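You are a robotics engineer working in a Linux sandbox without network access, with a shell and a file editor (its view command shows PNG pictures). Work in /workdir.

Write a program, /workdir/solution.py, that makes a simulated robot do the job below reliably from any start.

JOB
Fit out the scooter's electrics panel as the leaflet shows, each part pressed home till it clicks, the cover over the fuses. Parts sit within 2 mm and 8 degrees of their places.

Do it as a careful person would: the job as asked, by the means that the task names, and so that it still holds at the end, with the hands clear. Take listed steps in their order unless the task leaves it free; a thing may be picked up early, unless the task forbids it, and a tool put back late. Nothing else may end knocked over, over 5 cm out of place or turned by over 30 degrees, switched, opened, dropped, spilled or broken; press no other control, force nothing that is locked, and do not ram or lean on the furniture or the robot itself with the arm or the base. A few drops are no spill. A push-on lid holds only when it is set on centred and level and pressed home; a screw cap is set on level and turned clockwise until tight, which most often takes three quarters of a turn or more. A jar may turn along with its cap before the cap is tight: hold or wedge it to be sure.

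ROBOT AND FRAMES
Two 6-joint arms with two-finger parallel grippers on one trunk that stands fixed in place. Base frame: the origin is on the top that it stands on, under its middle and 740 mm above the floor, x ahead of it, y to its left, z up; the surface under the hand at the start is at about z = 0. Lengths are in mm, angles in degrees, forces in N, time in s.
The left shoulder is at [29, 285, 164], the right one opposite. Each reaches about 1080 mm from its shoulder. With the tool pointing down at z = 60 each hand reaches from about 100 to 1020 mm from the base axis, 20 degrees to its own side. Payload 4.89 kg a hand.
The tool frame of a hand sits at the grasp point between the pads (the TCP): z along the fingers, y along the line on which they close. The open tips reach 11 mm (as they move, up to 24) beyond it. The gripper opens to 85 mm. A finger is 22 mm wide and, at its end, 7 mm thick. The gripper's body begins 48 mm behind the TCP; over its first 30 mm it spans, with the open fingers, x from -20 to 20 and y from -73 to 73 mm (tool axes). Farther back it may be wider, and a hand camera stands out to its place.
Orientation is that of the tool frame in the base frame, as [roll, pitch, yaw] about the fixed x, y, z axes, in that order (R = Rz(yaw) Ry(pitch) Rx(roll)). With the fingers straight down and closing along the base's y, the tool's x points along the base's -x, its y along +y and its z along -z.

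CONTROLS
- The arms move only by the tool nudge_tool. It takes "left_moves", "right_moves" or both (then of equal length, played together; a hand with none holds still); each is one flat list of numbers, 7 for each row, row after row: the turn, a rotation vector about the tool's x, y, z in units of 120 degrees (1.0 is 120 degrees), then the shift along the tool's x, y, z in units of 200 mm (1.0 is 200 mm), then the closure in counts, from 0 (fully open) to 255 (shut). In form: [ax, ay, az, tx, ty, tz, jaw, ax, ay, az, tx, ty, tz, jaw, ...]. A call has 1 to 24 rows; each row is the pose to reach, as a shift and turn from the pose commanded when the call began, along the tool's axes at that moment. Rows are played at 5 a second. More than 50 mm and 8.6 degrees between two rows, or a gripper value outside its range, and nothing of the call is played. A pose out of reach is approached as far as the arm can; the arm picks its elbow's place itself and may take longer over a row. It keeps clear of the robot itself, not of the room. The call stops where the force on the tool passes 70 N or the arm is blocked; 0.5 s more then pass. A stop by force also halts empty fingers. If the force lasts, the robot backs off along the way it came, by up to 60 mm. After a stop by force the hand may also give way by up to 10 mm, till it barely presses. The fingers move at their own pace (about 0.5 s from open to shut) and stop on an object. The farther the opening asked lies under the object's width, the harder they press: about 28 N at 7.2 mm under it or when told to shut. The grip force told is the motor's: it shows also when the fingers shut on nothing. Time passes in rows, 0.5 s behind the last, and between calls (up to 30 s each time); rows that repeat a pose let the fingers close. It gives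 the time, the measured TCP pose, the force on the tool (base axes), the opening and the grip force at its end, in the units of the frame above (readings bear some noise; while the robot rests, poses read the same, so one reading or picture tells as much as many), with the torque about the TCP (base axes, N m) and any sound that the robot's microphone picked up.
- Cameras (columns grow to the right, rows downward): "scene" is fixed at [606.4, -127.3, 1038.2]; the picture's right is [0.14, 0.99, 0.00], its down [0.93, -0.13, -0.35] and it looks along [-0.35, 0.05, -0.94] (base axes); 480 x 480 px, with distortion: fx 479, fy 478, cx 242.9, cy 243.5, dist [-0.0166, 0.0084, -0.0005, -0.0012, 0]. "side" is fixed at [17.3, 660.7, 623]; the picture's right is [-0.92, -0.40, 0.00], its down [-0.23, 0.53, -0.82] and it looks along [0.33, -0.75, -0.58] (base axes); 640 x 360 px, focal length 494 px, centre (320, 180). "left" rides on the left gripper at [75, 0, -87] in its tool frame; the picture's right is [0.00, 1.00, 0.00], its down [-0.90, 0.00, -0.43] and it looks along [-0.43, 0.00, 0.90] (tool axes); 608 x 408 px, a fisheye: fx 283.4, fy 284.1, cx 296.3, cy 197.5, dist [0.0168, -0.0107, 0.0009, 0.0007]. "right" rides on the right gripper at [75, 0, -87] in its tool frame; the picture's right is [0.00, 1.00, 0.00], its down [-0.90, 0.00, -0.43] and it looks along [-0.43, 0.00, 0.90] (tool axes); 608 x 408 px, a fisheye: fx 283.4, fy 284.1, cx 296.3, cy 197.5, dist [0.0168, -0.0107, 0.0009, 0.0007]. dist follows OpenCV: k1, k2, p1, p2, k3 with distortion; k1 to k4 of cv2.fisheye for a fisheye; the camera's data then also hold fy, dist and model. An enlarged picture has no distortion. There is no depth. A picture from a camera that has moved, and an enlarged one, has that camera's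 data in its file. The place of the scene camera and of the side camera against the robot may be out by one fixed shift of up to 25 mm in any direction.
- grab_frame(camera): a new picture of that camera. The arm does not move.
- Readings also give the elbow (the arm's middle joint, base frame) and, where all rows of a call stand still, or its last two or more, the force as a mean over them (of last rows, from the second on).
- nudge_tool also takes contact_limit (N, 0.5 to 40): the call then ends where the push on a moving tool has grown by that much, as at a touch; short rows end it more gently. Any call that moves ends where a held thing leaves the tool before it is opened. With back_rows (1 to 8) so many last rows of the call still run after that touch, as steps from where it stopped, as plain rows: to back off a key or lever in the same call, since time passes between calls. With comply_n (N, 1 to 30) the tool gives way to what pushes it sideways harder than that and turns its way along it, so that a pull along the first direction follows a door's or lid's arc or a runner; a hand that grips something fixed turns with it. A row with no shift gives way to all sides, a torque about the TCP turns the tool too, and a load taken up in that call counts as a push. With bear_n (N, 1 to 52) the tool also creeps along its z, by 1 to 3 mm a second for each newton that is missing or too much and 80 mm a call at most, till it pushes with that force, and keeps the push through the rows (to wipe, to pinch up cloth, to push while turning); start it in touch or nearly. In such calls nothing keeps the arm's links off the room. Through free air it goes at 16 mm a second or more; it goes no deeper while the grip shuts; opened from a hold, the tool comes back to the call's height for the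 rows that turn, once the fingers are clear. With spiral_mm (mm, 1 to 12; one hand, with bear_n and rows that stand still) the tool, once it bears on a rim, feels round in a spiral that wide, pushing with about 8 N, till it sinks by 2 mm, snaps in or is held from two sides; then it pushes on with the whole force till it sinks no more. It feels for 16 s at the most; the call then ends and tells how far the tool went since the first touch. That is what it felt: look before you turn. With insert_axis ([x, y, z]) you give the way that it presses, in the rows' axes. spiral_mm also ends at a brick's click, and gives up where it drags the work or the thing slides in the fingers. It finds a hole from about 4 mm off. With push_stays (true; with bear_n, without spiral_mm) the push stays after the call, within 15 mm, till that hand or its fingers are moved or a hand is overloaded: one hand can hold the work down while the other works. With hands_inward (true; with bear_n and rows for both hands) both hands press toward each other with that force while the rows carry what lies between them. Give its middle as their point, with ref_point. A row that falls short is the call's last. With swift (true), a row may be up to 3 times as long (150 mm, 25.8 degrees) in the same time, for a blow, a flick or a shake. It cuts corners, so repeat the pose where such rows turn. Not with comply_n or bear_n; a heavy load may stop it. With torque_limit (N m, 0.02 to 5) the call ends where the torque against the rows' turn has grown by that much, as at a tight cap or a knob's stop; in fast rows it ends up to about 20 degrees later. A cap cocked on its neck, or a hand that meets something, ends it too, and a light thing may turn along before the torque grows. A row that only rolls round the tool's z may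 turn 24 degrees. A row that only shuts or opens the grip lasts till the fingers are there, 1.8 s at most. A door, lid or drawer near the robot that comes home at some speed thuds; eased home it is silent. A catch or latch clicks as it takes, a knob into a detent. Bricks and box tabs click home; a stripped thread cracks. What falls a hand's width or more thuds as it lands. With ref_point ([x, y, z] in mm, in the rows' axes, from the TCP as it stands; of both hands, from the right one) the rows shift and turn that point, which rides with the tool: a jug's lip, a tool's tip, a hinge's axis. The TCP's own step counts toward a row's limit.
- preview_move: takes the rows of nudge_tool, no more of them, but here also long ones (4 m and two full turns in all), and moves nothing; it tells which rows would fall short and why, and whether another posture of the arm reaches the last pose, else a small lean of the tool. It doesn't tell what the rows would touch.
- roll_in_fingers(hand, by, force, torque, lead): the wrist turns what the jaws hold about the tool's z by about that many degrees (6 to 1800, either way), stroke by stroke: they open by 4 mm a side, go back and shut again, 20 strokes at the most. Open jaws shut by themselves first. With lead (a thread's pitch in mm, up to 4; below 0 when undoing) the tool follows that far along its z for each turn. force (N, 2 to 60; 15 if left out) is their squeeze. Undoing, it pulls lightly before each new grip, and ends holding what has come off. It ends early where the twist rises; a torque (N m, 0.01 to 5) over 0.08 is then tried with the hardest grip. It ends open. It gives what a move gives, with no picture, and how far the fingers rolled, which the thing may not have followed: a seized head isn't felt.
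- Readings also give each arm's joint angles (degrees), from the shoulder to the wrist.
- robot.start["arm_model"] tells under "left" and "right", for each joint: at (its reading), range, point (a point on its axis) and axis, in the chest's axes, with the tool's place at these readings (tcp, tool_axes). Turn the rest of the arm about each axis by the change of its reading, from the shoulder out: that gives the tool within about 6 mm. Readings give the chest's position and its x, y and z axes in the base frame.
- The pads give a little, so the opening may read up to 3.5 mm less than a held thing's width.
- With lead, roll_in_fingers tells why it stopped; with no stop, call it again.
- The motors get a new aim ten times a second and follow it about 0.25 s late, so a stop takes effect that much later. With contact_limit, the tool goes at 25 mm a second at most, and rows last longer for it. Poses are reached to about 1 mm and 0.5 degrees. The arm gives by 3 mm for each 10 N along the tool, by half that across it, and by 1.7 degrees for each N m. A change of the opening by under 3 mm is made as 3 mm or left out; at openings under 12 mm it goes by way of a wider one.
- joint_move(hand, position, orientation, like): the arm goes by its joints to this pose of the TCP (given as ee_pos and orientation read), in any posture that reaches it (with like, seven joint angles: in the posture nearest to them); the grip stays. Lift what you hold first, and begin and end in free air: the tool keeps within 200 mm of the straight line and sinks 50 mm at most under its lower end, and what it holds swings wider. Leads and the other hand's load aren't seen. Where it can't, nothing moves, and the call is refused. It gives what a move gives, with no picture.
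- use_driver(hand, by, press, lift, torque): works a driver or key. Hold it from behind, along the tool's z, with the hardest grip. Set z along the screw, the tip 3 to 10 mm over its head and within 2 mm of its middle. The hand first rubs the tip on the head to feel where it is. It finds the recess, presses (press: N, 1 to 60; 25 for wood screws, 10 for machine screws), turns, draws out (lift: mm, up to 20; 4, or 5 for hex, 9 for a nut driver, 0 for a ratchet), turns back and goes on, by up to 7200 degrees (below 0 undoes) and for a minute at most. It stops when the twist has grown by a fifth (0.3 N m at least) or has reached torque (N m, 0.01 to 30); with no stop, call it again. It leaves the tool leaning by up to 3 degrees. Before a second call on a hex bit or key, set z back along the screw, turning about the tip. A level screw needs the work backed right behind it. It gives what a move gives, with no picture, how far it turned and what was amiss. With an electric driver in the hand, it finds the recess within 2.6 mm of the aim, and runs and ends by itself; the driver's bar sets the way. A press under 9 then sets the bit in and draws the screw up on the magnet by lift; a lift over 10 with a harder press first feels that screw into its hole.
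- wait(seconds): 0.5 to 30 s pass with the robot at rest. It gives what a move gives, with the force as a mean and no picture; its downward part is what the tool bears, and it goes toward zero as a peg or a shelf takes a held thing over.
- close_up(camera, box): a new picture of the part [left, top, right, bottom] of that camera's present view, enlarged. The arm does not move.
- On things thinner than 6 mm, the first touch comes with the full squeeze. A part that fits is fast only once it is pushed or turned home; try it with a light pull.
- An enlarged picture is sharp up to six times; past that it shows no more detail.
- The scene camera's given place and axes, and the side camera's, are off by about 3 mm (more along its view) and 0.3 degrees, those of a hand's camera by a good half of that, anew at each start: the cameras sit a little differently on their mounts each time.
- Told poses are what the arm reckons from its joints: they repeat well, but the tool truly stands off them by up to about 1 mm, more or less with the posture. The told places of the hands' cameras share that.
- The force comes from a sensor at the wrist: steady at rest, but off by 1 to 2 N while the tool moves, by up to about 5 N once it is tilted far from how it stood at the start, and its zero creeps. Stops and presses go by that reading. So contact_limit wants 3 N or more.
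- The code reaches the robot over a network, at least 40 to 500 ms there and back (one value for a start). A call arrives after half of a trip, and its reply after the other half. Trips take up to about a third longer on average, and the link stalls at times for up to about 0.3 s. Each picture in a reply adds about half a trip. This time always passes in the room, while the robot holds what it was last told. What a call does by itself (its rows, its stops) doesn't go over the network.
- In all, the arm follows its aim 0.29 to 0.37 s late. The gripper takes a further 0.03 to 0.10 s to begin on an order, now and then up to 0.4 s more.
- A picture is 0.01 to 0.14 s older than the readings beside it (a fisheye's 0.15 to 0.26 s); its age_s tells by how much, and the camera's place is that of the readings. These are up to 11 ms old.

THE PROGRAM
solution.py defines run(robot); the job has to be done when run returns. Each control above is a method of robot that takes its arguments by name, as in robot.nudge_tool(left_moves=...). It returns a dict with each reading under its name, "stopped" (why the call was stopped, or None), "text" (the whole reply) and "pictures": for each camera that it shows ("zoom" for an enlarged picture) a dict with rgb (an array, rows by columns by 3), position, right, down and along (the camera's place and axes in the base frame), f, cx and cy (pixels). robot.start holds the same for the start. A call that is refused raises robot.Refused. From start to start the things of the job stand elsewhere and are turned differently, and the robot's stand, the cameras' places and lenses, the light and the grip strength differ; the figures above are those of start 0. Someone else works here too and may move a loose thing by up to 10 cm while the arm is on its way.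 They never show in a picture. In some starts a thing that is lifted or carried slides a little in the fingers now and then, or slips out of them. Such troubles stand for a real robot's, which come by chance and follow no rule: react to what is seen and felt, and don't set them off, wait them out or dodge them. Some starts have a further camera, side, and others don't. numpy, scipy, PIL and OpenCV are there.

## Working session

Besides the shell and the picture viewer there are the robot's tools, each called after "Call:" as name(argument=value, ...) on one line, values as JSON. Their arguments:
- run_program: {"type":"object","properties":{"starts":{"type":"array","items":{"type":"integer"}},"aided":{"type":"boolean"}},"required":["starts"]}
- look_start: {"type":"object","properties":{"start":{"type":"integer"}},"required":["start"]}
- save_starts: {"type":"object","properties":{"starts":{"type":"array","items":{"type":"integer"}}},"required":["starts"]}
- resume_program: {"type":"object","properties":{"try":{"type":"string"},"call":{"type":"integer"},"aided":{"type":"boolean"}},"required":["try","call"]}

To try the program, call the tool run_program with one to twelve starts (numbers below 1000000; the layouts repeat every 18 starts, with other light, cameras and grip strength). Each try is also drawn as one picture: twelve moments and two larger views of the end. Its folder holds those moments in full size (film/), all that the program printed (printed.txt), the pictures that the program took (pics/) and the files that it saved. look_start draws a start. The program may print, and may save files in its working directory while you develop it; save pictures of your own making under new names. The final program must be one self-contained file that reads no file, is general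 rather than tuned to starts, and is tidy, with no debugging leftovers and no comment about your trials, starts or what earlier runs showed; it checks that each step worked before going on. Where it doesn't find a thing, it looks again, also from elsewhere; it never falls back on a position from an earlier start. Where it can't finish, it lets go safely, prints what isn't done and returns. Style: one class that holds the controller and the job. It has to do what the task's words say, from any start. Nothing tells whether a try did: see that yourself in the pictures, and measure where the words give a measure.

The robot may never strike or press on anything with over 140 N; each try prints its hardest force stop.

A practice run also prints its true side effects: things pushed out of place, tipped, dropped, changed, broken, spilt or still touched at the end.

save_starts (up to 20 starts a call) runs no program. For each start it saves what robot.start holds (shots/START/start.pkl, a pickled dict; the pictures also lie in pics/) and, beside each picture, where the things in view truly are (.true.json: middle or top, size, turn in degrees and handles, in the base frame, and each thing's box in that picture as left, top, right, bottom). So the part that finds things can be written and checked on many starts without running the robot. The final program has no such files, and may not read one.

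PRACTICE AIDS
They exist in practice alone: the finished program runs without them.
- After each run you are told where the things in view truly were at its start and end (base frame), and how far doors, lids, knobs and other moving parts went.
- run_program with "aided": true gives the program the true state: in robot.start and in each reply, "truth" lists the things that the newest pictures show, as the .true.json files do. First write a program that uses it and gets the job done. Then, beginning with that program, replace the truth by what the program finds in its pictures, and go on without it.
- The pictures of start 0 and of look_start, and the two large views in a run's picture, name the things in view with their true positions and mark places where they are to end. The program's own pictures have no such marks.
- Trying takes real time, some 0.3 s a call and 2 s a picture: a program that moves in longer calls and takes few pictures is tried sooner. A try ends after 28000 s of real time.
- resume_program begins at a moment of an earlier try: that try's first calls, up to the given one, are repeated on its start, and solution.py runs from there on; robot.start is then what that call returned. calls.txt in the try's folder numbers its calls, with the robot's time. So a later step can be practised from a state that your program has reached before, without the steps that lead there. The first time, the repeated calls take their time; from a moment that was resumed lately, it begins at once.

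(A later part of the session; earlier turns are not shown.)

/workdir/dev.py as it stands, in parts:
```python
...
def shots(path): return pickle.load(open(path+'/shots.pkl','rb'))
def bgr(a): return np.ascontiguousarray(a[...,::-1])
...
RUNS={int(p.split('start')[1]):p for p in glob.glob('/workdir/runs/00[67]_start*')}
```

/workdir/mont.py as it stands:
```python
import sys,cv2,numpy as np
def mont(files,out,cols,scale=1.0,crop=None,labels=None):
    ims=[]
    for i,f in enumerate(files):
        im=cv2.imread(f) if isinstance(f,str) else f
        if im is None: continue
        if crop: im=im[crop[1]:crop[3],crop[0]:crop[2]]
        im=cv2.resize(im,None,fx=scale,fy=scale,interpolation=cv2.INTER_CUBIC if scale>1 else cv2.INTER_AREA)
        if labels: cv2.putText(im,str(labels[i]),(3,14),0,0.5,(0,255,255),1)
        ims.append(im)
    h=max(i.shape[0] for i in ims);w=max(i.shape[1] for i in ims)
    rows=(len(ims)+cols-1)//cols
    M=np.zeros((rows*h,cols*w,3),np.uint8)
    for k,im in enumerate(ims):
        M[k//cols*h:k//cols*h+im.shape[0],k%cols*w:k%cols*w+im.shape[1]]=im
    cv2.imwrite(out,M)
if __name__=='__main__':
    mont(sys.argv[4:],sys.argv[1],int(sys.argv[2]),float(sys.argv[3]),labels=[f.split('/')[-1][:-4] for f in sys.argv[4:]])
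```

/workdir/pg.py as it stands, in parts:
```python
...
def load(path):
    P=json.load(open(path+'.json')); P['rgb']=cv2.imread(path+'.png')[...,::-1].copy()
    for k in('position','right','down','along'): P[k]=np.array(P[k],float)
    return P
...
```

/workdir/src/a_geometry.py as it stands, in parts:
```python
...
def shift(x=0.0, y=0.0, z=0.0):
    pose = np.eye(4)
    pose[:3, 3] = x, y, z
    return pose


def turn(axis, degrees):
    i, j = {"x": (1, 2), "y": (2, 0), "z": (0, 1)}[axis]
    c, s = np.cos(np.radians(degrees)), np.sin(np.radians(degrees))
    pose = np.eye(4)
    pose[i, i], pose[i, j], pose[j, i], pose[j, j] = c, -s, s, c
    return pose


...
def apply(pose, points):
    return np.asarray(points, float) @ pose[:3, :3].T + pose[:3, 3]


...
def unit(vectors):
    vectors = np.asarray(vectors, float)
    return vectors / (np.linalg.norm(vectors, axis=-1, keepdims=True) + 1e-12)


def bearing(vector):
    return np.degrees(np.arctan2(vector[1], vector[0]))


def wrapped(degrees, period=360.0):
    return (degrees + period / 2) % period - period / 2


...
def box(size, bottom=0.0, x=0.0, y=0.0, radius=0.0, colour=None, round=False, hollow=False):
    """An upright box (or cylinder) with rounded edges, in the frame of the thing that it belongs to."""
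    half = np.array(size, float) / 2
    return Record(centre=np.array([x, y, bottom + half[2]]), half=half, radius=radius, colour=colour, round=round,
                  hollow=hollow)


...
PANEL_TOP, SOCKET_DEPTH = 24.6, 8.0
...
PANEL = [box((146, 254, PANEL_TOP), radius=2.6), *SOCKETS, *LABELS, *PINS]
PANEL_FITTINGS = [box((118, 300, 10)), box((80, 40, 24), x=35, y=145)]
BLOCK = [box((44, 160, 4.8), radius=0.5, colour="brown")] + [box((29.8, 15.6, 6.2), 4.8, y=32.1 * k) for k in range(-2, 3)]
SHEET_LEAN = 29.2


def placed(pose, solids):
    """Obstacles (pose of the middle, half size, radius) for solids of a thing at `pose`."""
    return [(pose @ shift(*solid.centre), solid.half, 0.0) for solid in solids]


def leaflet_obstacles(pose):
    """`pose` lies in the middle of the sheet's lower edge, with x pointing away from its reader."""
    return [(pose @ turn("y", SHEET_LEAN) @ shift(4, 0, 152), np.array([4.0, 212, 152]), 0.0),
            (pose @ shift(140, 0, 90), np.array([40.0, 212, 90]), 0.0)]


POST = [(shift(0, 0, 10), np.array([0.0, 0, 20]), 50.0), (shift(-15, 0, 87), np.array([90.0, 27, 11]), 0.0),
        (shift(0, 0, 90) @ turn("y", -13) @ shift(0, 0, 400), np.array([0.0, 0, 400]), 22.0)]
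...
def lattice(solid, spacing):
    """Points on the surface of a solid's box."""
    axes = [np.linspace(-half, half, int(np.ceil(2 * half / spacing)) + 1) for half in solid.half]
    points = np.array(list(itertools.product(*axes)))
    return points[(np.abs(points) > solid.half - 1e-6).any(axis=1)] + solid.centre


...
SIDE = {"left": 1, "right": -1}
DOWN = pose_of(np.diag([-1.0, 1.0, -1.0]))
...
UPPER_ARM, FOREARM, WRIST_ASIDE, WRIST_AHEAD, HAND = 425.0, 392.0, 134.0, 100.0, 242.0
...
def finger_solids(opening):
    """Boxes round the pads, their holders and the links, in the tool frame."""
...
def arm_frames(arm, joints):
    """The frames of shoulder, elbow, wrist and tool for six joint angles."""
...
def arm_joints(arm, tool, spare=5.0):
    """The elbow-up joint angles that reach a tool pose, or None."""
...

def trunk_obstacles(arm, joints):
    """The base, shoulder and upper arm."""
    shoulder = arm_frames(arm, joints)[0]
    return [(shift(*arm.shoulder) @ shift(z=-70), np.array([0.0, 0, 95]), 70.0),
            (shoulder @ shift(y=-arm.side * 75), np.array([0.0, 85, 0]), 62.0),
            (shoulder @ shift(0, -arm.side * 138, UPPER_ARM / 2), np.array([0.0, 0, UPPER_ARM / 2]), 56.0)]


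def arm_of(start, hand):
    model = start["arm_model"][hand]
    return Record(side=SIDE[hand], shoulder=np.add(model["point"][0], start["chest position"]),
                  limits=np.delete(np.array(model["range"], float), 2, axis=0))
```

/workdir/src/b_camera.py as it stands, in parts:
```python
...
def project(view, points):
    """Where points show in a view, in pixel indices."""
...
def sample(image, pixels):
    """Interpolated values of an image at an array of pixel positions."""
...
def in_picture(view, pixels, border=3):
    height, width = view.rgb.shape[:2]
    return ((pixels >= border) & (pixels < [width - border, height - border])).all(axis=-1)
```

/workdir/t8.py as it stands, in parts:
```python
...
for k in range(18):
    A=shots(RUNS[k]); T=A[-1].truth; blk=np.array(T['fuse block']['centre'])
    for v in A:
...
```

View /workdir/v/a.png

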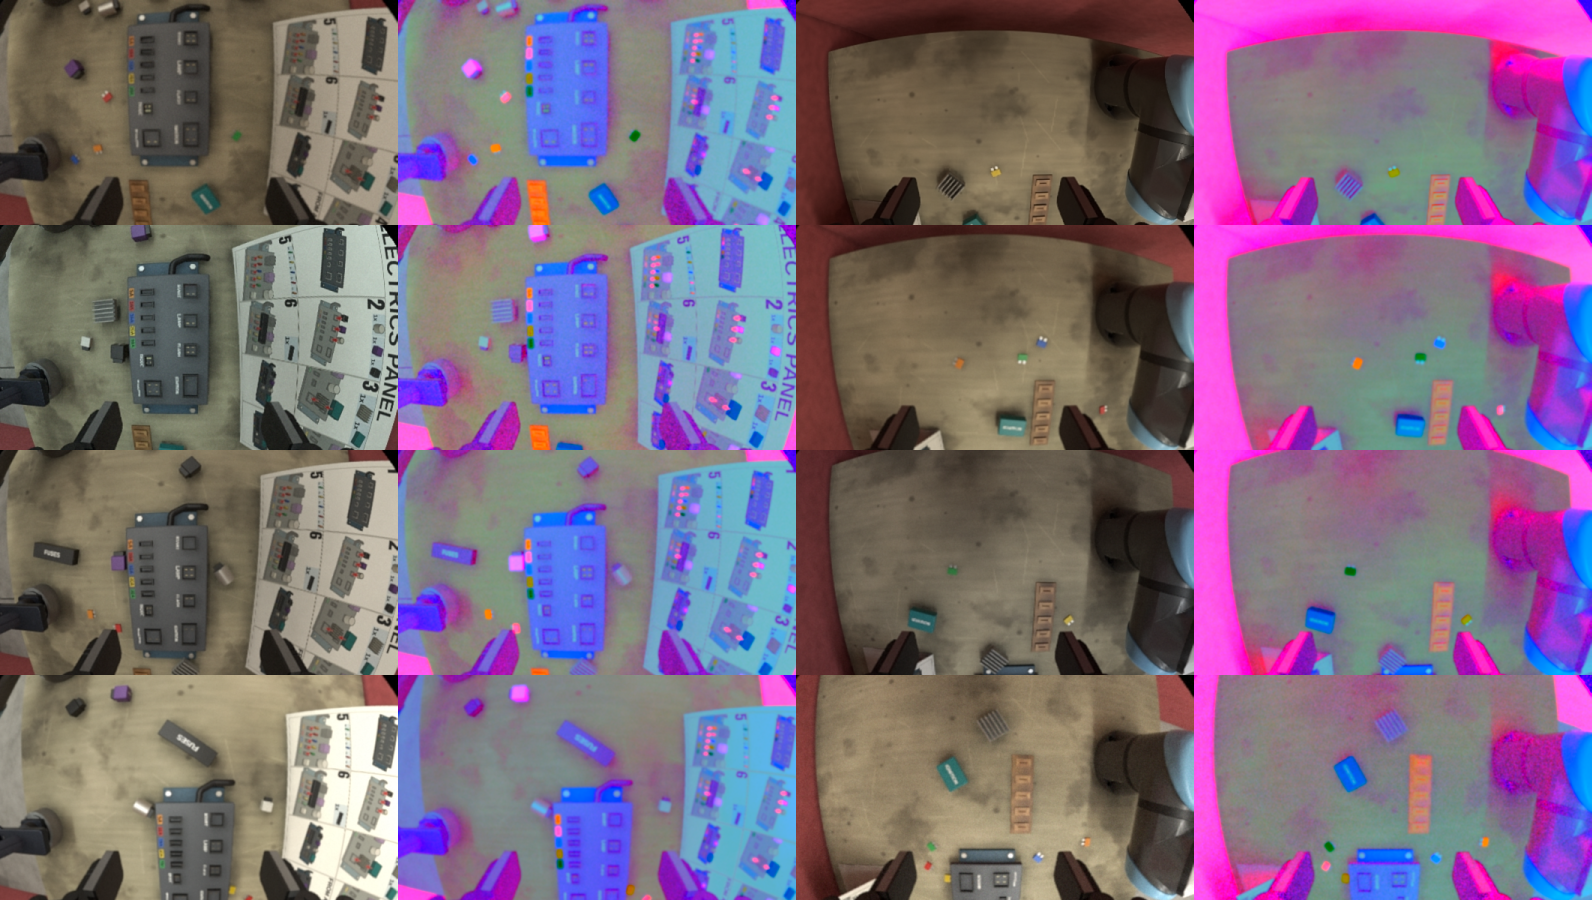

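```bash
cd /workdir && python - <<'E'
s=open('/workdir/src/a_geometry.py').read()
a=s.index('def trunk_obstacles'); b=s.index('def arm_of')
s=s[:a]+'''def trunk_obstacles(arm, joints):
    """The base, shoulder and upper arm."""
    shoulder = arm_frames(arm, joints)[0]
    return [(shift(*arm.shoulder) @ shift(z=-85), np.array([0.0, 0, 80]), 72.0),
            (shoulder @ shift(y=-arm.side * 75), np.array([0.0, 85, 0]), 62.0),
            (shoulder @ shift(0, -arm.side * 138, UPPER_ARM / 2), np.array([0.0, 0, UPPER_ARM / 2]), 56.0)]


def limb_obstacles(arm, joints):
    """The forearm, wrist and hand."""
    _, elbow, wrist, tool = arm_frames(arm, joints)
    return [(elbow @ shift(z=FOREARM / 2), np.array([0.0, 0, FOREARM / 2]), 60.0),
            (wrist @ shift(40, -arm.side * 60), np.array([60.0, 75, 0]), 50.0),
            (tool @ shift(20, 0, -130), np.array([50.0, 40, 120]), 35.0)]


'''+s[b:]
s=s.replace('''SHEET_LEAN = 29.2
''','''SHEET = box((2, 420, 303))
SHEET_LEAN = turn("y", 29.2)
''')
s=s.replace('''(pose @ turn("y", SHEET_LEAN) @ shift(4, 0, 152), np.array([4.0, 212, 152]), 0.0),
            (pose @ shift(140, 0, 90), np.array([40.0, 212, 90]), 0.0)]''','''(pose @ SHEET_LEAN @ shift(5, 0, 152), np.array([8.0, 220, 156]), 0.0),
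            (pose @ shift(140, 0, 70), np.array([55.0, 220, 70]), 0.0)]''')
open('/workdir/src/a_geometry.py','w').write(s)
E
cat > src/d_plan.py <<'E'


# ---------------------------------------------------------------- the table as a wide picture shows it

CELL, CORNER = 2.0, np.array([0.0, -800.0])
TABLE = np.stack(np.meshgrid(np.arange(0, 840, CELL), np.arange(-800, 800, CELL), [0.0], indexing="ij"), -1)[:, :, 0]
# Per colour: the direction in which it lies from the table's in the plane of redness and blueness, the tolerance of
# that direction, and the least distance.
HUES = {"red": (6, 28, 0.42), "orange": (-50, 22, 0.42), "yellow": (-92, 19, 0.4), "green": (-150, 22, 0.3),
        "teal": (168, 18, 0.3), "blue": (122, 24, 0.42), "purple": (68, 24, 0.36), "brown": (-28, 42, 0.1)}


def footprint(chart, points):
    """The (column, row) of the cells that points hide from the chart's camera."""
    stretch = chart.eye[2] / np.maximum(chart.eye[2] - points[..., 2:], 10)
    return ((chart.eye[:2] + (points[..., :2] - chart.eye[:2]) * stretch - CORNER) / CELL)[..., ::-1]


def shadow(chart, obstacles, margin=0.0):
    """The cells that obstacles, grown by `margin`, hide from the chart's camera."""
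    mask = np.zeros(TABLE.shape[:2], np.uint8)
    around = unit(list(itertools.product((-1, 0, 1), repeat=3)))
    for pose, half, radius in obstacles:
        core = apply(pose, lattice(Record(half=half, centre=0), 60))
        points = (core[:, None] + around * (radius + margin)).reshape(-1, 3)
        points = points[points[:, 2] < chart.eye[2] - 20]
        points[:, 2] = np.maximum(points[:, 2], 0)
        if len(points):
            cv2.fillConvexPoly(mask, cv2.convexHull(footprint(chart, points).round().astype(np.int32)), 1)
    return mask > 0


def chart_of(view, obstacles):
    """Lays a view onto the table's plane: which cells it shows, and their tones."""
    chart, pixels = Record(eye=view.pose[:3, 3], view=view), project(view, TABLE)
    rays = unit(TABLE - chart.eye)
    chart.seen = (in_picture(view, pixels) & (rays @ view.pose[:3, 2] > 0.5) & (rays[..., 2] < -0.45)
                  & ~shadow(chart, [*view.blinds, *obstacles], 5))
    red, green, blue = np.log(sample(cv2.GaussianBlur(view.rgb.astype(np.float32), (0, 0), 0.8), pixels) + 4).T
    chart.tones = np.dstack([(red + green + blue).T / 3, (red - green).T, (blue - green).T])
    return chart


def table_tone(chart):
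    """The tone of the bare table, which is the yellowest of the large surfaces."""
    tones = chart.tones[chart.seen]
    low, high = np.percentile(tones[:, 2], (5, 40))
    return np.median(tones[(tones[:, 2] >= low) & (tones[:, 2] <= high)], axis=0)


def colour_mask(chart, colour):
    """The cells of a colour. "table" is the bare table; black, white and the greys count as one."""
    light, red, blue = (chart.tones - chart.table).transpose(2, 0, 1)
    if colour == "table":
        return chart.seen & (np.abs(red - 0.04) < 0.16) & (np.abs(blue) < 0.11)
    if colour in HUES:
        hue, width, least = HUES[colour]
        return chart.seen & (np.abs(wrapped(bearing([red, blue]) - hue)) < width) & (np.hypot(red, blue) > least)
    return chart.seen & (np.abs(red) < 0.2) & (blue < 0.36) & (blue - 0.4 * np.maximum(red, 0) > 0.085)


def blobs(mask, thinnest, least):
    """(middle, radius) of each patch that is `thinnest` across and `least` square millimetres large, largest first."""
    disc = cv2.getStructuringElement(cv2.MORPH_ELLIPSE, (int(thinnest / CELL) | 1,) * 2)
    patches = cv2.morphologyEx(cv2.morphologyEx(mask.astype(np.uint8), cv2.MORPH_CLOSE, np.ones((3, 3))),
                               cv2.MORPH_OPEN, disc)
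    contours = cv2.findContours(patches, cv2.RETR_EXTERNAL, cv2.CHAIN_APPROX_NONE)[0]
    circles = [cv2.minEnclosingCircle(contour) for contour in sorted(contours, key=cv2.contourArea, reverse=True)
               if (cv2.contourArea(contour) + len(contour) / 2) * CELL ** 2 >= least]
    return [(np.array([*(CORNER + CELL * np.array(middle[::-1])), 0]), CELL * radius) for middle, radius in circles]


def best_cover(charts, colour, inside, outside, poses):
    """The pose at which the points `inside` have a colour in the charts and those `outside` have not, and its score."""
    points = np.vstack([inside, outside])
    signs = np.concatenate([np.full(len(inside), 1 / len(inside)), np.full(len(outside), -1 / len(outside))])
    moved = (points @ poses[:, :3, :3].transpose(0, 2, 1) + poses[:, None, :3, 3]).astype(np.float32)
    scores = np.zeros(len(poses))
    for chart in charts:
        votes = cv2.GaussianBlur(np.float32(2 * colour_mask(chart, colour) - 1.0) * chart.seen, (0, 0), 2.5)
        scores += sample(np.pad(votes[1:-1, 1:-1], 1), footprint(chart, moved)) @ signs
    return poses[scores.argmax()], scores.max()


def pose_grid(xs, ys, yaws):
    return np.array([shift(x, y) @ heading for heading in [turn("z", yaw) for yaw in yaws] for x in xs for y in ys])


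def find_face(charts, colour, frame, size, poses):
    """Finds the pose of a thing by a face of one colour, which has `size` and lies in the x-y plane of `frame`."""
    corners = np.array([(x, y, 0) for x in np.linspace(-1, 1, 5) for y in np.linspace(-1, 1, 7)
                        if max(abs(x), abs(y)) == 1])
    half = np.array([*size, 0]) / 2
    inside, outside = apply(frame, corners * (half - 8)), apply(frame, corners * (half + 14))
    pose, _ = best_cover(charts, colour, inside, outside, poses)
    fine = np.arange(-12, 13, 3.0)
    return best_cover(charts, colour, inside, outside, pose @ pose_grid(fine, fine, np.arange(-8, 9, 1.0)))


def table_edges(charts):
    """How far the bare table reaches ahead, to the left and to the right."""
    bare = sum(colour_mask(chart, "table").astype(float) for chart in charts)
    seen = sum(chart.seen.astype(float) for chart in charts)
    x, y = TABLE[..., 0], TABLE[..., 1]
    edges = []
    for along, band in ((x, np.abs(y) < 480), (y, np.abs(x - 370) < 180), (-y, np.abs(x - 370) < 180)):
        steps = np.maximum(along[band] // 6, 0).astype(int)
        shown, plain = np.bincount(steps, seen[band]), np.bincount(steps, bare[band])
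        good = (shown > 40) & (plain > 0.55 * shown)
        edges.append(6.0 * np.flatnonzero(good[2:] & good[1:-1] & good[:-2]).max(initial=0) + 15)
    return edges
E
cat > t10.py <<'E'
from dev import *
def palm(v): return placed(v.tool,finger_solids(v.opening)+[box((40,146,45),-93)])
ims=[]
for k in map(int,sys.argv[1:]):
    A=shots(RUNS[k]); T=A[-1].truth; st=pickle.load(open('shots/%d/start.pkl'%k,'rb')); arms={h:arm_of(st,h) for h in SIDE}
    C=[]; t0=time.time()
    for v in A:
        if v.tag!='survey': continue
        v.blinds=palm(v); ob=list(POST)
        for h in SIDE:
            j=arm_joints(arms[h],v.tool if h==v.hand else shift(400,SIDE[h]*430,345)@DOWN); ob+=trunk_obstacles(arms[h],j)
        c=chart_of(v,ob); c.table=table_tone(c); C.append(c)
    t1=time.time()
    P,s=find_face(C,'grey',shift(z=PANEL_TOP),(146,254),pose_grid(np.arange(200,560,15),np.arange(-300,301,15),range(-90,90,12)))
    for c in C: c.seen&=~shadow(c,placed(P,PANEL[:1]+PANEL_FITTINGS),4)
    L,sl=find_face(C,'white',SHEET_LEAN@shift(z=100)@turn('y',90),(200,420),pose_grid(np.arange(380,760,12),np.arange(-360,361,15),range(-30,31,10)))
    for c in C: c.seen&=~shadow(c,leaflet_obstacles(L),6)
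    B,sb=find_face(C,'brown',shift(z=5),(44,160),pose_grid(np.arange(140,600,12),np.arange(-500,501,20),range(-90,90,15)))
    E=table_edges(C)
    lt=T['leaflet']; le=np.array(lt['centre'])-apply(turn('z',lt['yaw']+90),[96,0,133])
    print(k,'panel',P[:2,3],round(bearing(P[:3,0])),round(s,1),'leaf',L[:2,3]-le[:2],round(bearing(L[:3,0])-lt['yaw']-90),round(sl,1),'block',B[:2,3]-T['fuse block']['centre'][:2],round(bearing(B[:3,0])),round(sb,1),'edges',E,np.array(E)-[P[0,3],P[1,3],-P[1,3]],'%.1f %.1f'%(t1-t0,time.time()-t1),np.array([c.table[1:] for c in C]).ravel())
    row=[]
    for c in C:
        c.seen&=~shadow(c,placed(B,BLOCK),2); c.seen&=(TABLE[...,0]<E[0]-10)&(TABLE[...,1]<E[1]-10)&(-TABLE[...,1]<E[2]-10)&(TABLE[...,0]>30)
        im=bgr(sample(c.view.rgb,project(c.view,TABLE))); im[~c.seen]//=3
        for col in ['grey']+[h for h in HUES if h!='brown']:
            for m,r in blobs(colour_mask(c,col),10 if col=='grey' else 6,200 if col=='grey' else 90):
                p=((m[:2]-CORNER)/CELL)[::-1].astype(int); cv2.circle(im,tuple(p),int(r/CELL)+3,(0,255,0),1); cv2.putText(im,col[:3],tuple(p+8),0,.4,(0,255,255))
        y=int((c.eye[1]+800)/CELL); im=im[:400,max(0,min(y-170,460)):][:,:340]; row.append(im)
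    ims+=row
mont(ims[:16],'v/a.png',4,1)
E
python t10.py 3 9 13 15 0 1 2 4 5 6 7 8 10 11 12 14 16 17
```

```text
3 panel [319.37 129.03] -1 3.5 leaf [6.99 4.68] -2 2.2 block [ 2. -3.] 1 3.7 edges [np.float64(735.0), np.float64(597.0), np.float64(519.0)] [415.63 467.97 648.03] 0.2 0.6 [ 0.13 -0.27  0.12 -0.26  0.15 -0.27  0.13 -0.28]
9 panel [317.64  81.28] 0 3.7 leaf [1.63 3.37] -1 2.5 block [2. 1.] 0 3.1 edges [np.float64(735.0), np.float64(597.0), np.float64(567.0)] [417.36 515.72 648.28] 0.2 0.5 [-0.01 -0.19 -0.02 -0.19  0.14 -0.27  0.1  -0.27]
13 panel [317.33  33.3 ] 0 3.7 leaf [1.99 3.32] -1 2.6 block [2. 3.] 1 3.1 edges [np.float64(735.0), np.float64(597.0), np.float64(597.0)] [417.67 563.7  630.3 ] 0.2 0.5 [ 0.1  -0.23  0.09 -0.23  0.09 -0.17  0.07 -0.17]
15 panel [368.3  -72.33] -1 3.7 leaf [4.94 1.35] 1 1.6 block [ 3. -3.] 0 2.1 edges [np.float64(783.0), np.float64(585.0), np.float64(597.0)] [414.7  657.33 524.67] 0.2 0.6 [ 0.08 -0.22  0.07 -0.22  0.12 -0.24  0.1  -0.23]
0 panel [365.63 -69.03] 0 3.9 leaf [4.99 3.68] -1 2.0 block [ 0. -3.] 1 2.2 edges [np.float64(789.0), np.float64(585.0), np.float64(597.0)] [423.37 654.03 527.97] 0.2 0.6 [ 0.08 -0.23  0.07 -0.22  0.13 -0.28  0.09 -0.27]
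1 panel [362.33 -71.7 ] -1 3.8 leaf [5.94 4.65] -2 1.6 block [-3. -6.] 0 2.3 edges [np.float64(783.0), np.float64(585.0), np.float64(597.0)] [420.67 656.7  525.3 ] 0.2 0.5 [ 0.07 -0.26  0.06 -0.25  0.07 -0.24  0.04 -0.24]
2 panel [367.36 128.72] -1 3.5 leaf [ 4.06 -1.73] 0 1.6 block [0. 0.] 0 4.2 edges [np.float64(783.0), np.float64(597.0), np.float64(513.0)] [415.64 468.28 641.72] 0.2 0.6 [ 0.08 -0.31  0.08 -0.31  0.13 -0.31  0.12 -0.32]
4 panel [317.02  30.31] -1 3.8 leaf [4.99 0.32] 0 2.0 block [2. 0.] 0 3.3 edges [np.float64(729.0), np.float64(597.0), np.float64(597.0)] [411.98 566.69 627.31] 0.2 0.5 [ 0.1  -0.29  0.09 -0.29  0.15 -0.3   0.13 -0.3 ]
5 panel [317.33  78.3 ] -1 3.7 leaf [ 4.94 -2.35] 1 2.2 block [ 2. -1.] 0 3.7 edges [np.float64(735.0), np.float64(597.0), np.float64(567.0)] [417.67 518.7  645.3 ] 0.2 0.6 [ 0.11 -0.24  0.1  -0.24  0.13 -0.25  0.1  -0.25]
6 panel [317.02  30.31] 0 3.8 leaf [3.87 1.98] -1 2.1 block [-1.  0.] 0 2.9 edges [np.float64(735.0), np.float64(597.0), np.float64(597.0)] [417.98 566.69 627.31] 0.2 0.5 [ 0.13 -0.29  0.11 -0.28  0.14 -0.29  0.11 -0.29]
7 panel [364.69  27.02] 0 4.0 leaf [-0.33 -0.74] 1 2.0 block [ 1.23 -4.08] -15 2.9 edges [np.float64(783.0), np.float64(597.0), np.float64(597.0)] [418.31 569.98 624.02] 0.2 0.5 [ 0.08 -0.25  0.07 -0.25  0.18 -0.32  0.15 -0.32]
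8 panel [316.39 -20.65] 0 4.0 leaf [ 3.39 -2.85] 0 2.0 block [ 74.98 405.55] -77 1.7 edges [np.float64(735.0), np.float64(597.0), np.float64(597.0)] [418.61 617.65 576.35] 0.2 0.5 [ 0.04 -0.23  0.04 -0.22  0.15 -0.24  0.1  -0.23]
10 panel [365.  30.] 1 4.0 leaf [ 5.99 -0.32] 0 1.6 block [0. 0.] 1 3.5 edges [np.float64(783.0), np.float64(597.0), np.float64(597.0)] [418. 567. 627.] 0.2 0.5 [ 0.06 -0.21  0.04 -0.21  0.09 -0.24  0.06 -0.24]
11 panel [320.31  77.98] 0 3.4 leaf [ 4. -1.] -1 2.2 block [ 2. -1.] -1 3.6 edges [np.float64(741.0), np.float64(597.0), np.float64(567.0)] [420.69 519.02 644.98] 0.2 0.5 [ 0.06 -0.18  0.05 -0.18  0.09 -0.18  0.09 -0.19]
12 panel [367.98  29.69] 0 4.0 leaf [5.99 0.32] 1 2.0 block [0. 3.] 1 3.3 edges [np.float64(789.0), np.float64(597.0), np.float64(597.0)] [421.02 567.31 626.69] 0.2 0.5 [ 0.07 -0.18  0.06 -0.17  0.1  -0.21  0.07 -0.21]
14 panel [365.  30.] 1 4.0 leaf [-12.37   6.37] -5 1.4 block [0. 3.] 1 3.4 edges [np.float64(783.0), np.float64(597.0), np.float64(597.0)] [418. 567. 627.] 0.2 0.5 [ 0.12 -0.27  0.11 -0.27  0.09 -0.24  0.08 -0.24]
16 panel [367.36 128.72] -1 3.4 leaf [-0.06  4.35] -2 1.7 block [ 0. -3.] 0 3.8 edges [np.float64(783.0), np.float64(597.0), np.float64(519.0)] [415.64 468.28 647.72] 0.2 0.5 [ 0.1  -0.28  0.1  -0.28  0.15 -0.29  0.15 -0.29]
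17 panel [364.37 -65.97] -3 3.9 leaf [-0.67 -1.18] 1 2.4 block [0. 3.] 1 1.8 edges [np.float64(783.0), np.float64(585.0), np.float64(597.0)] [418.63 650.97 531.03] 0.2 0.5 [ 0.13 -0.29  0.13 -0.28  0.17 -0.28  0.12 -0.26]
```

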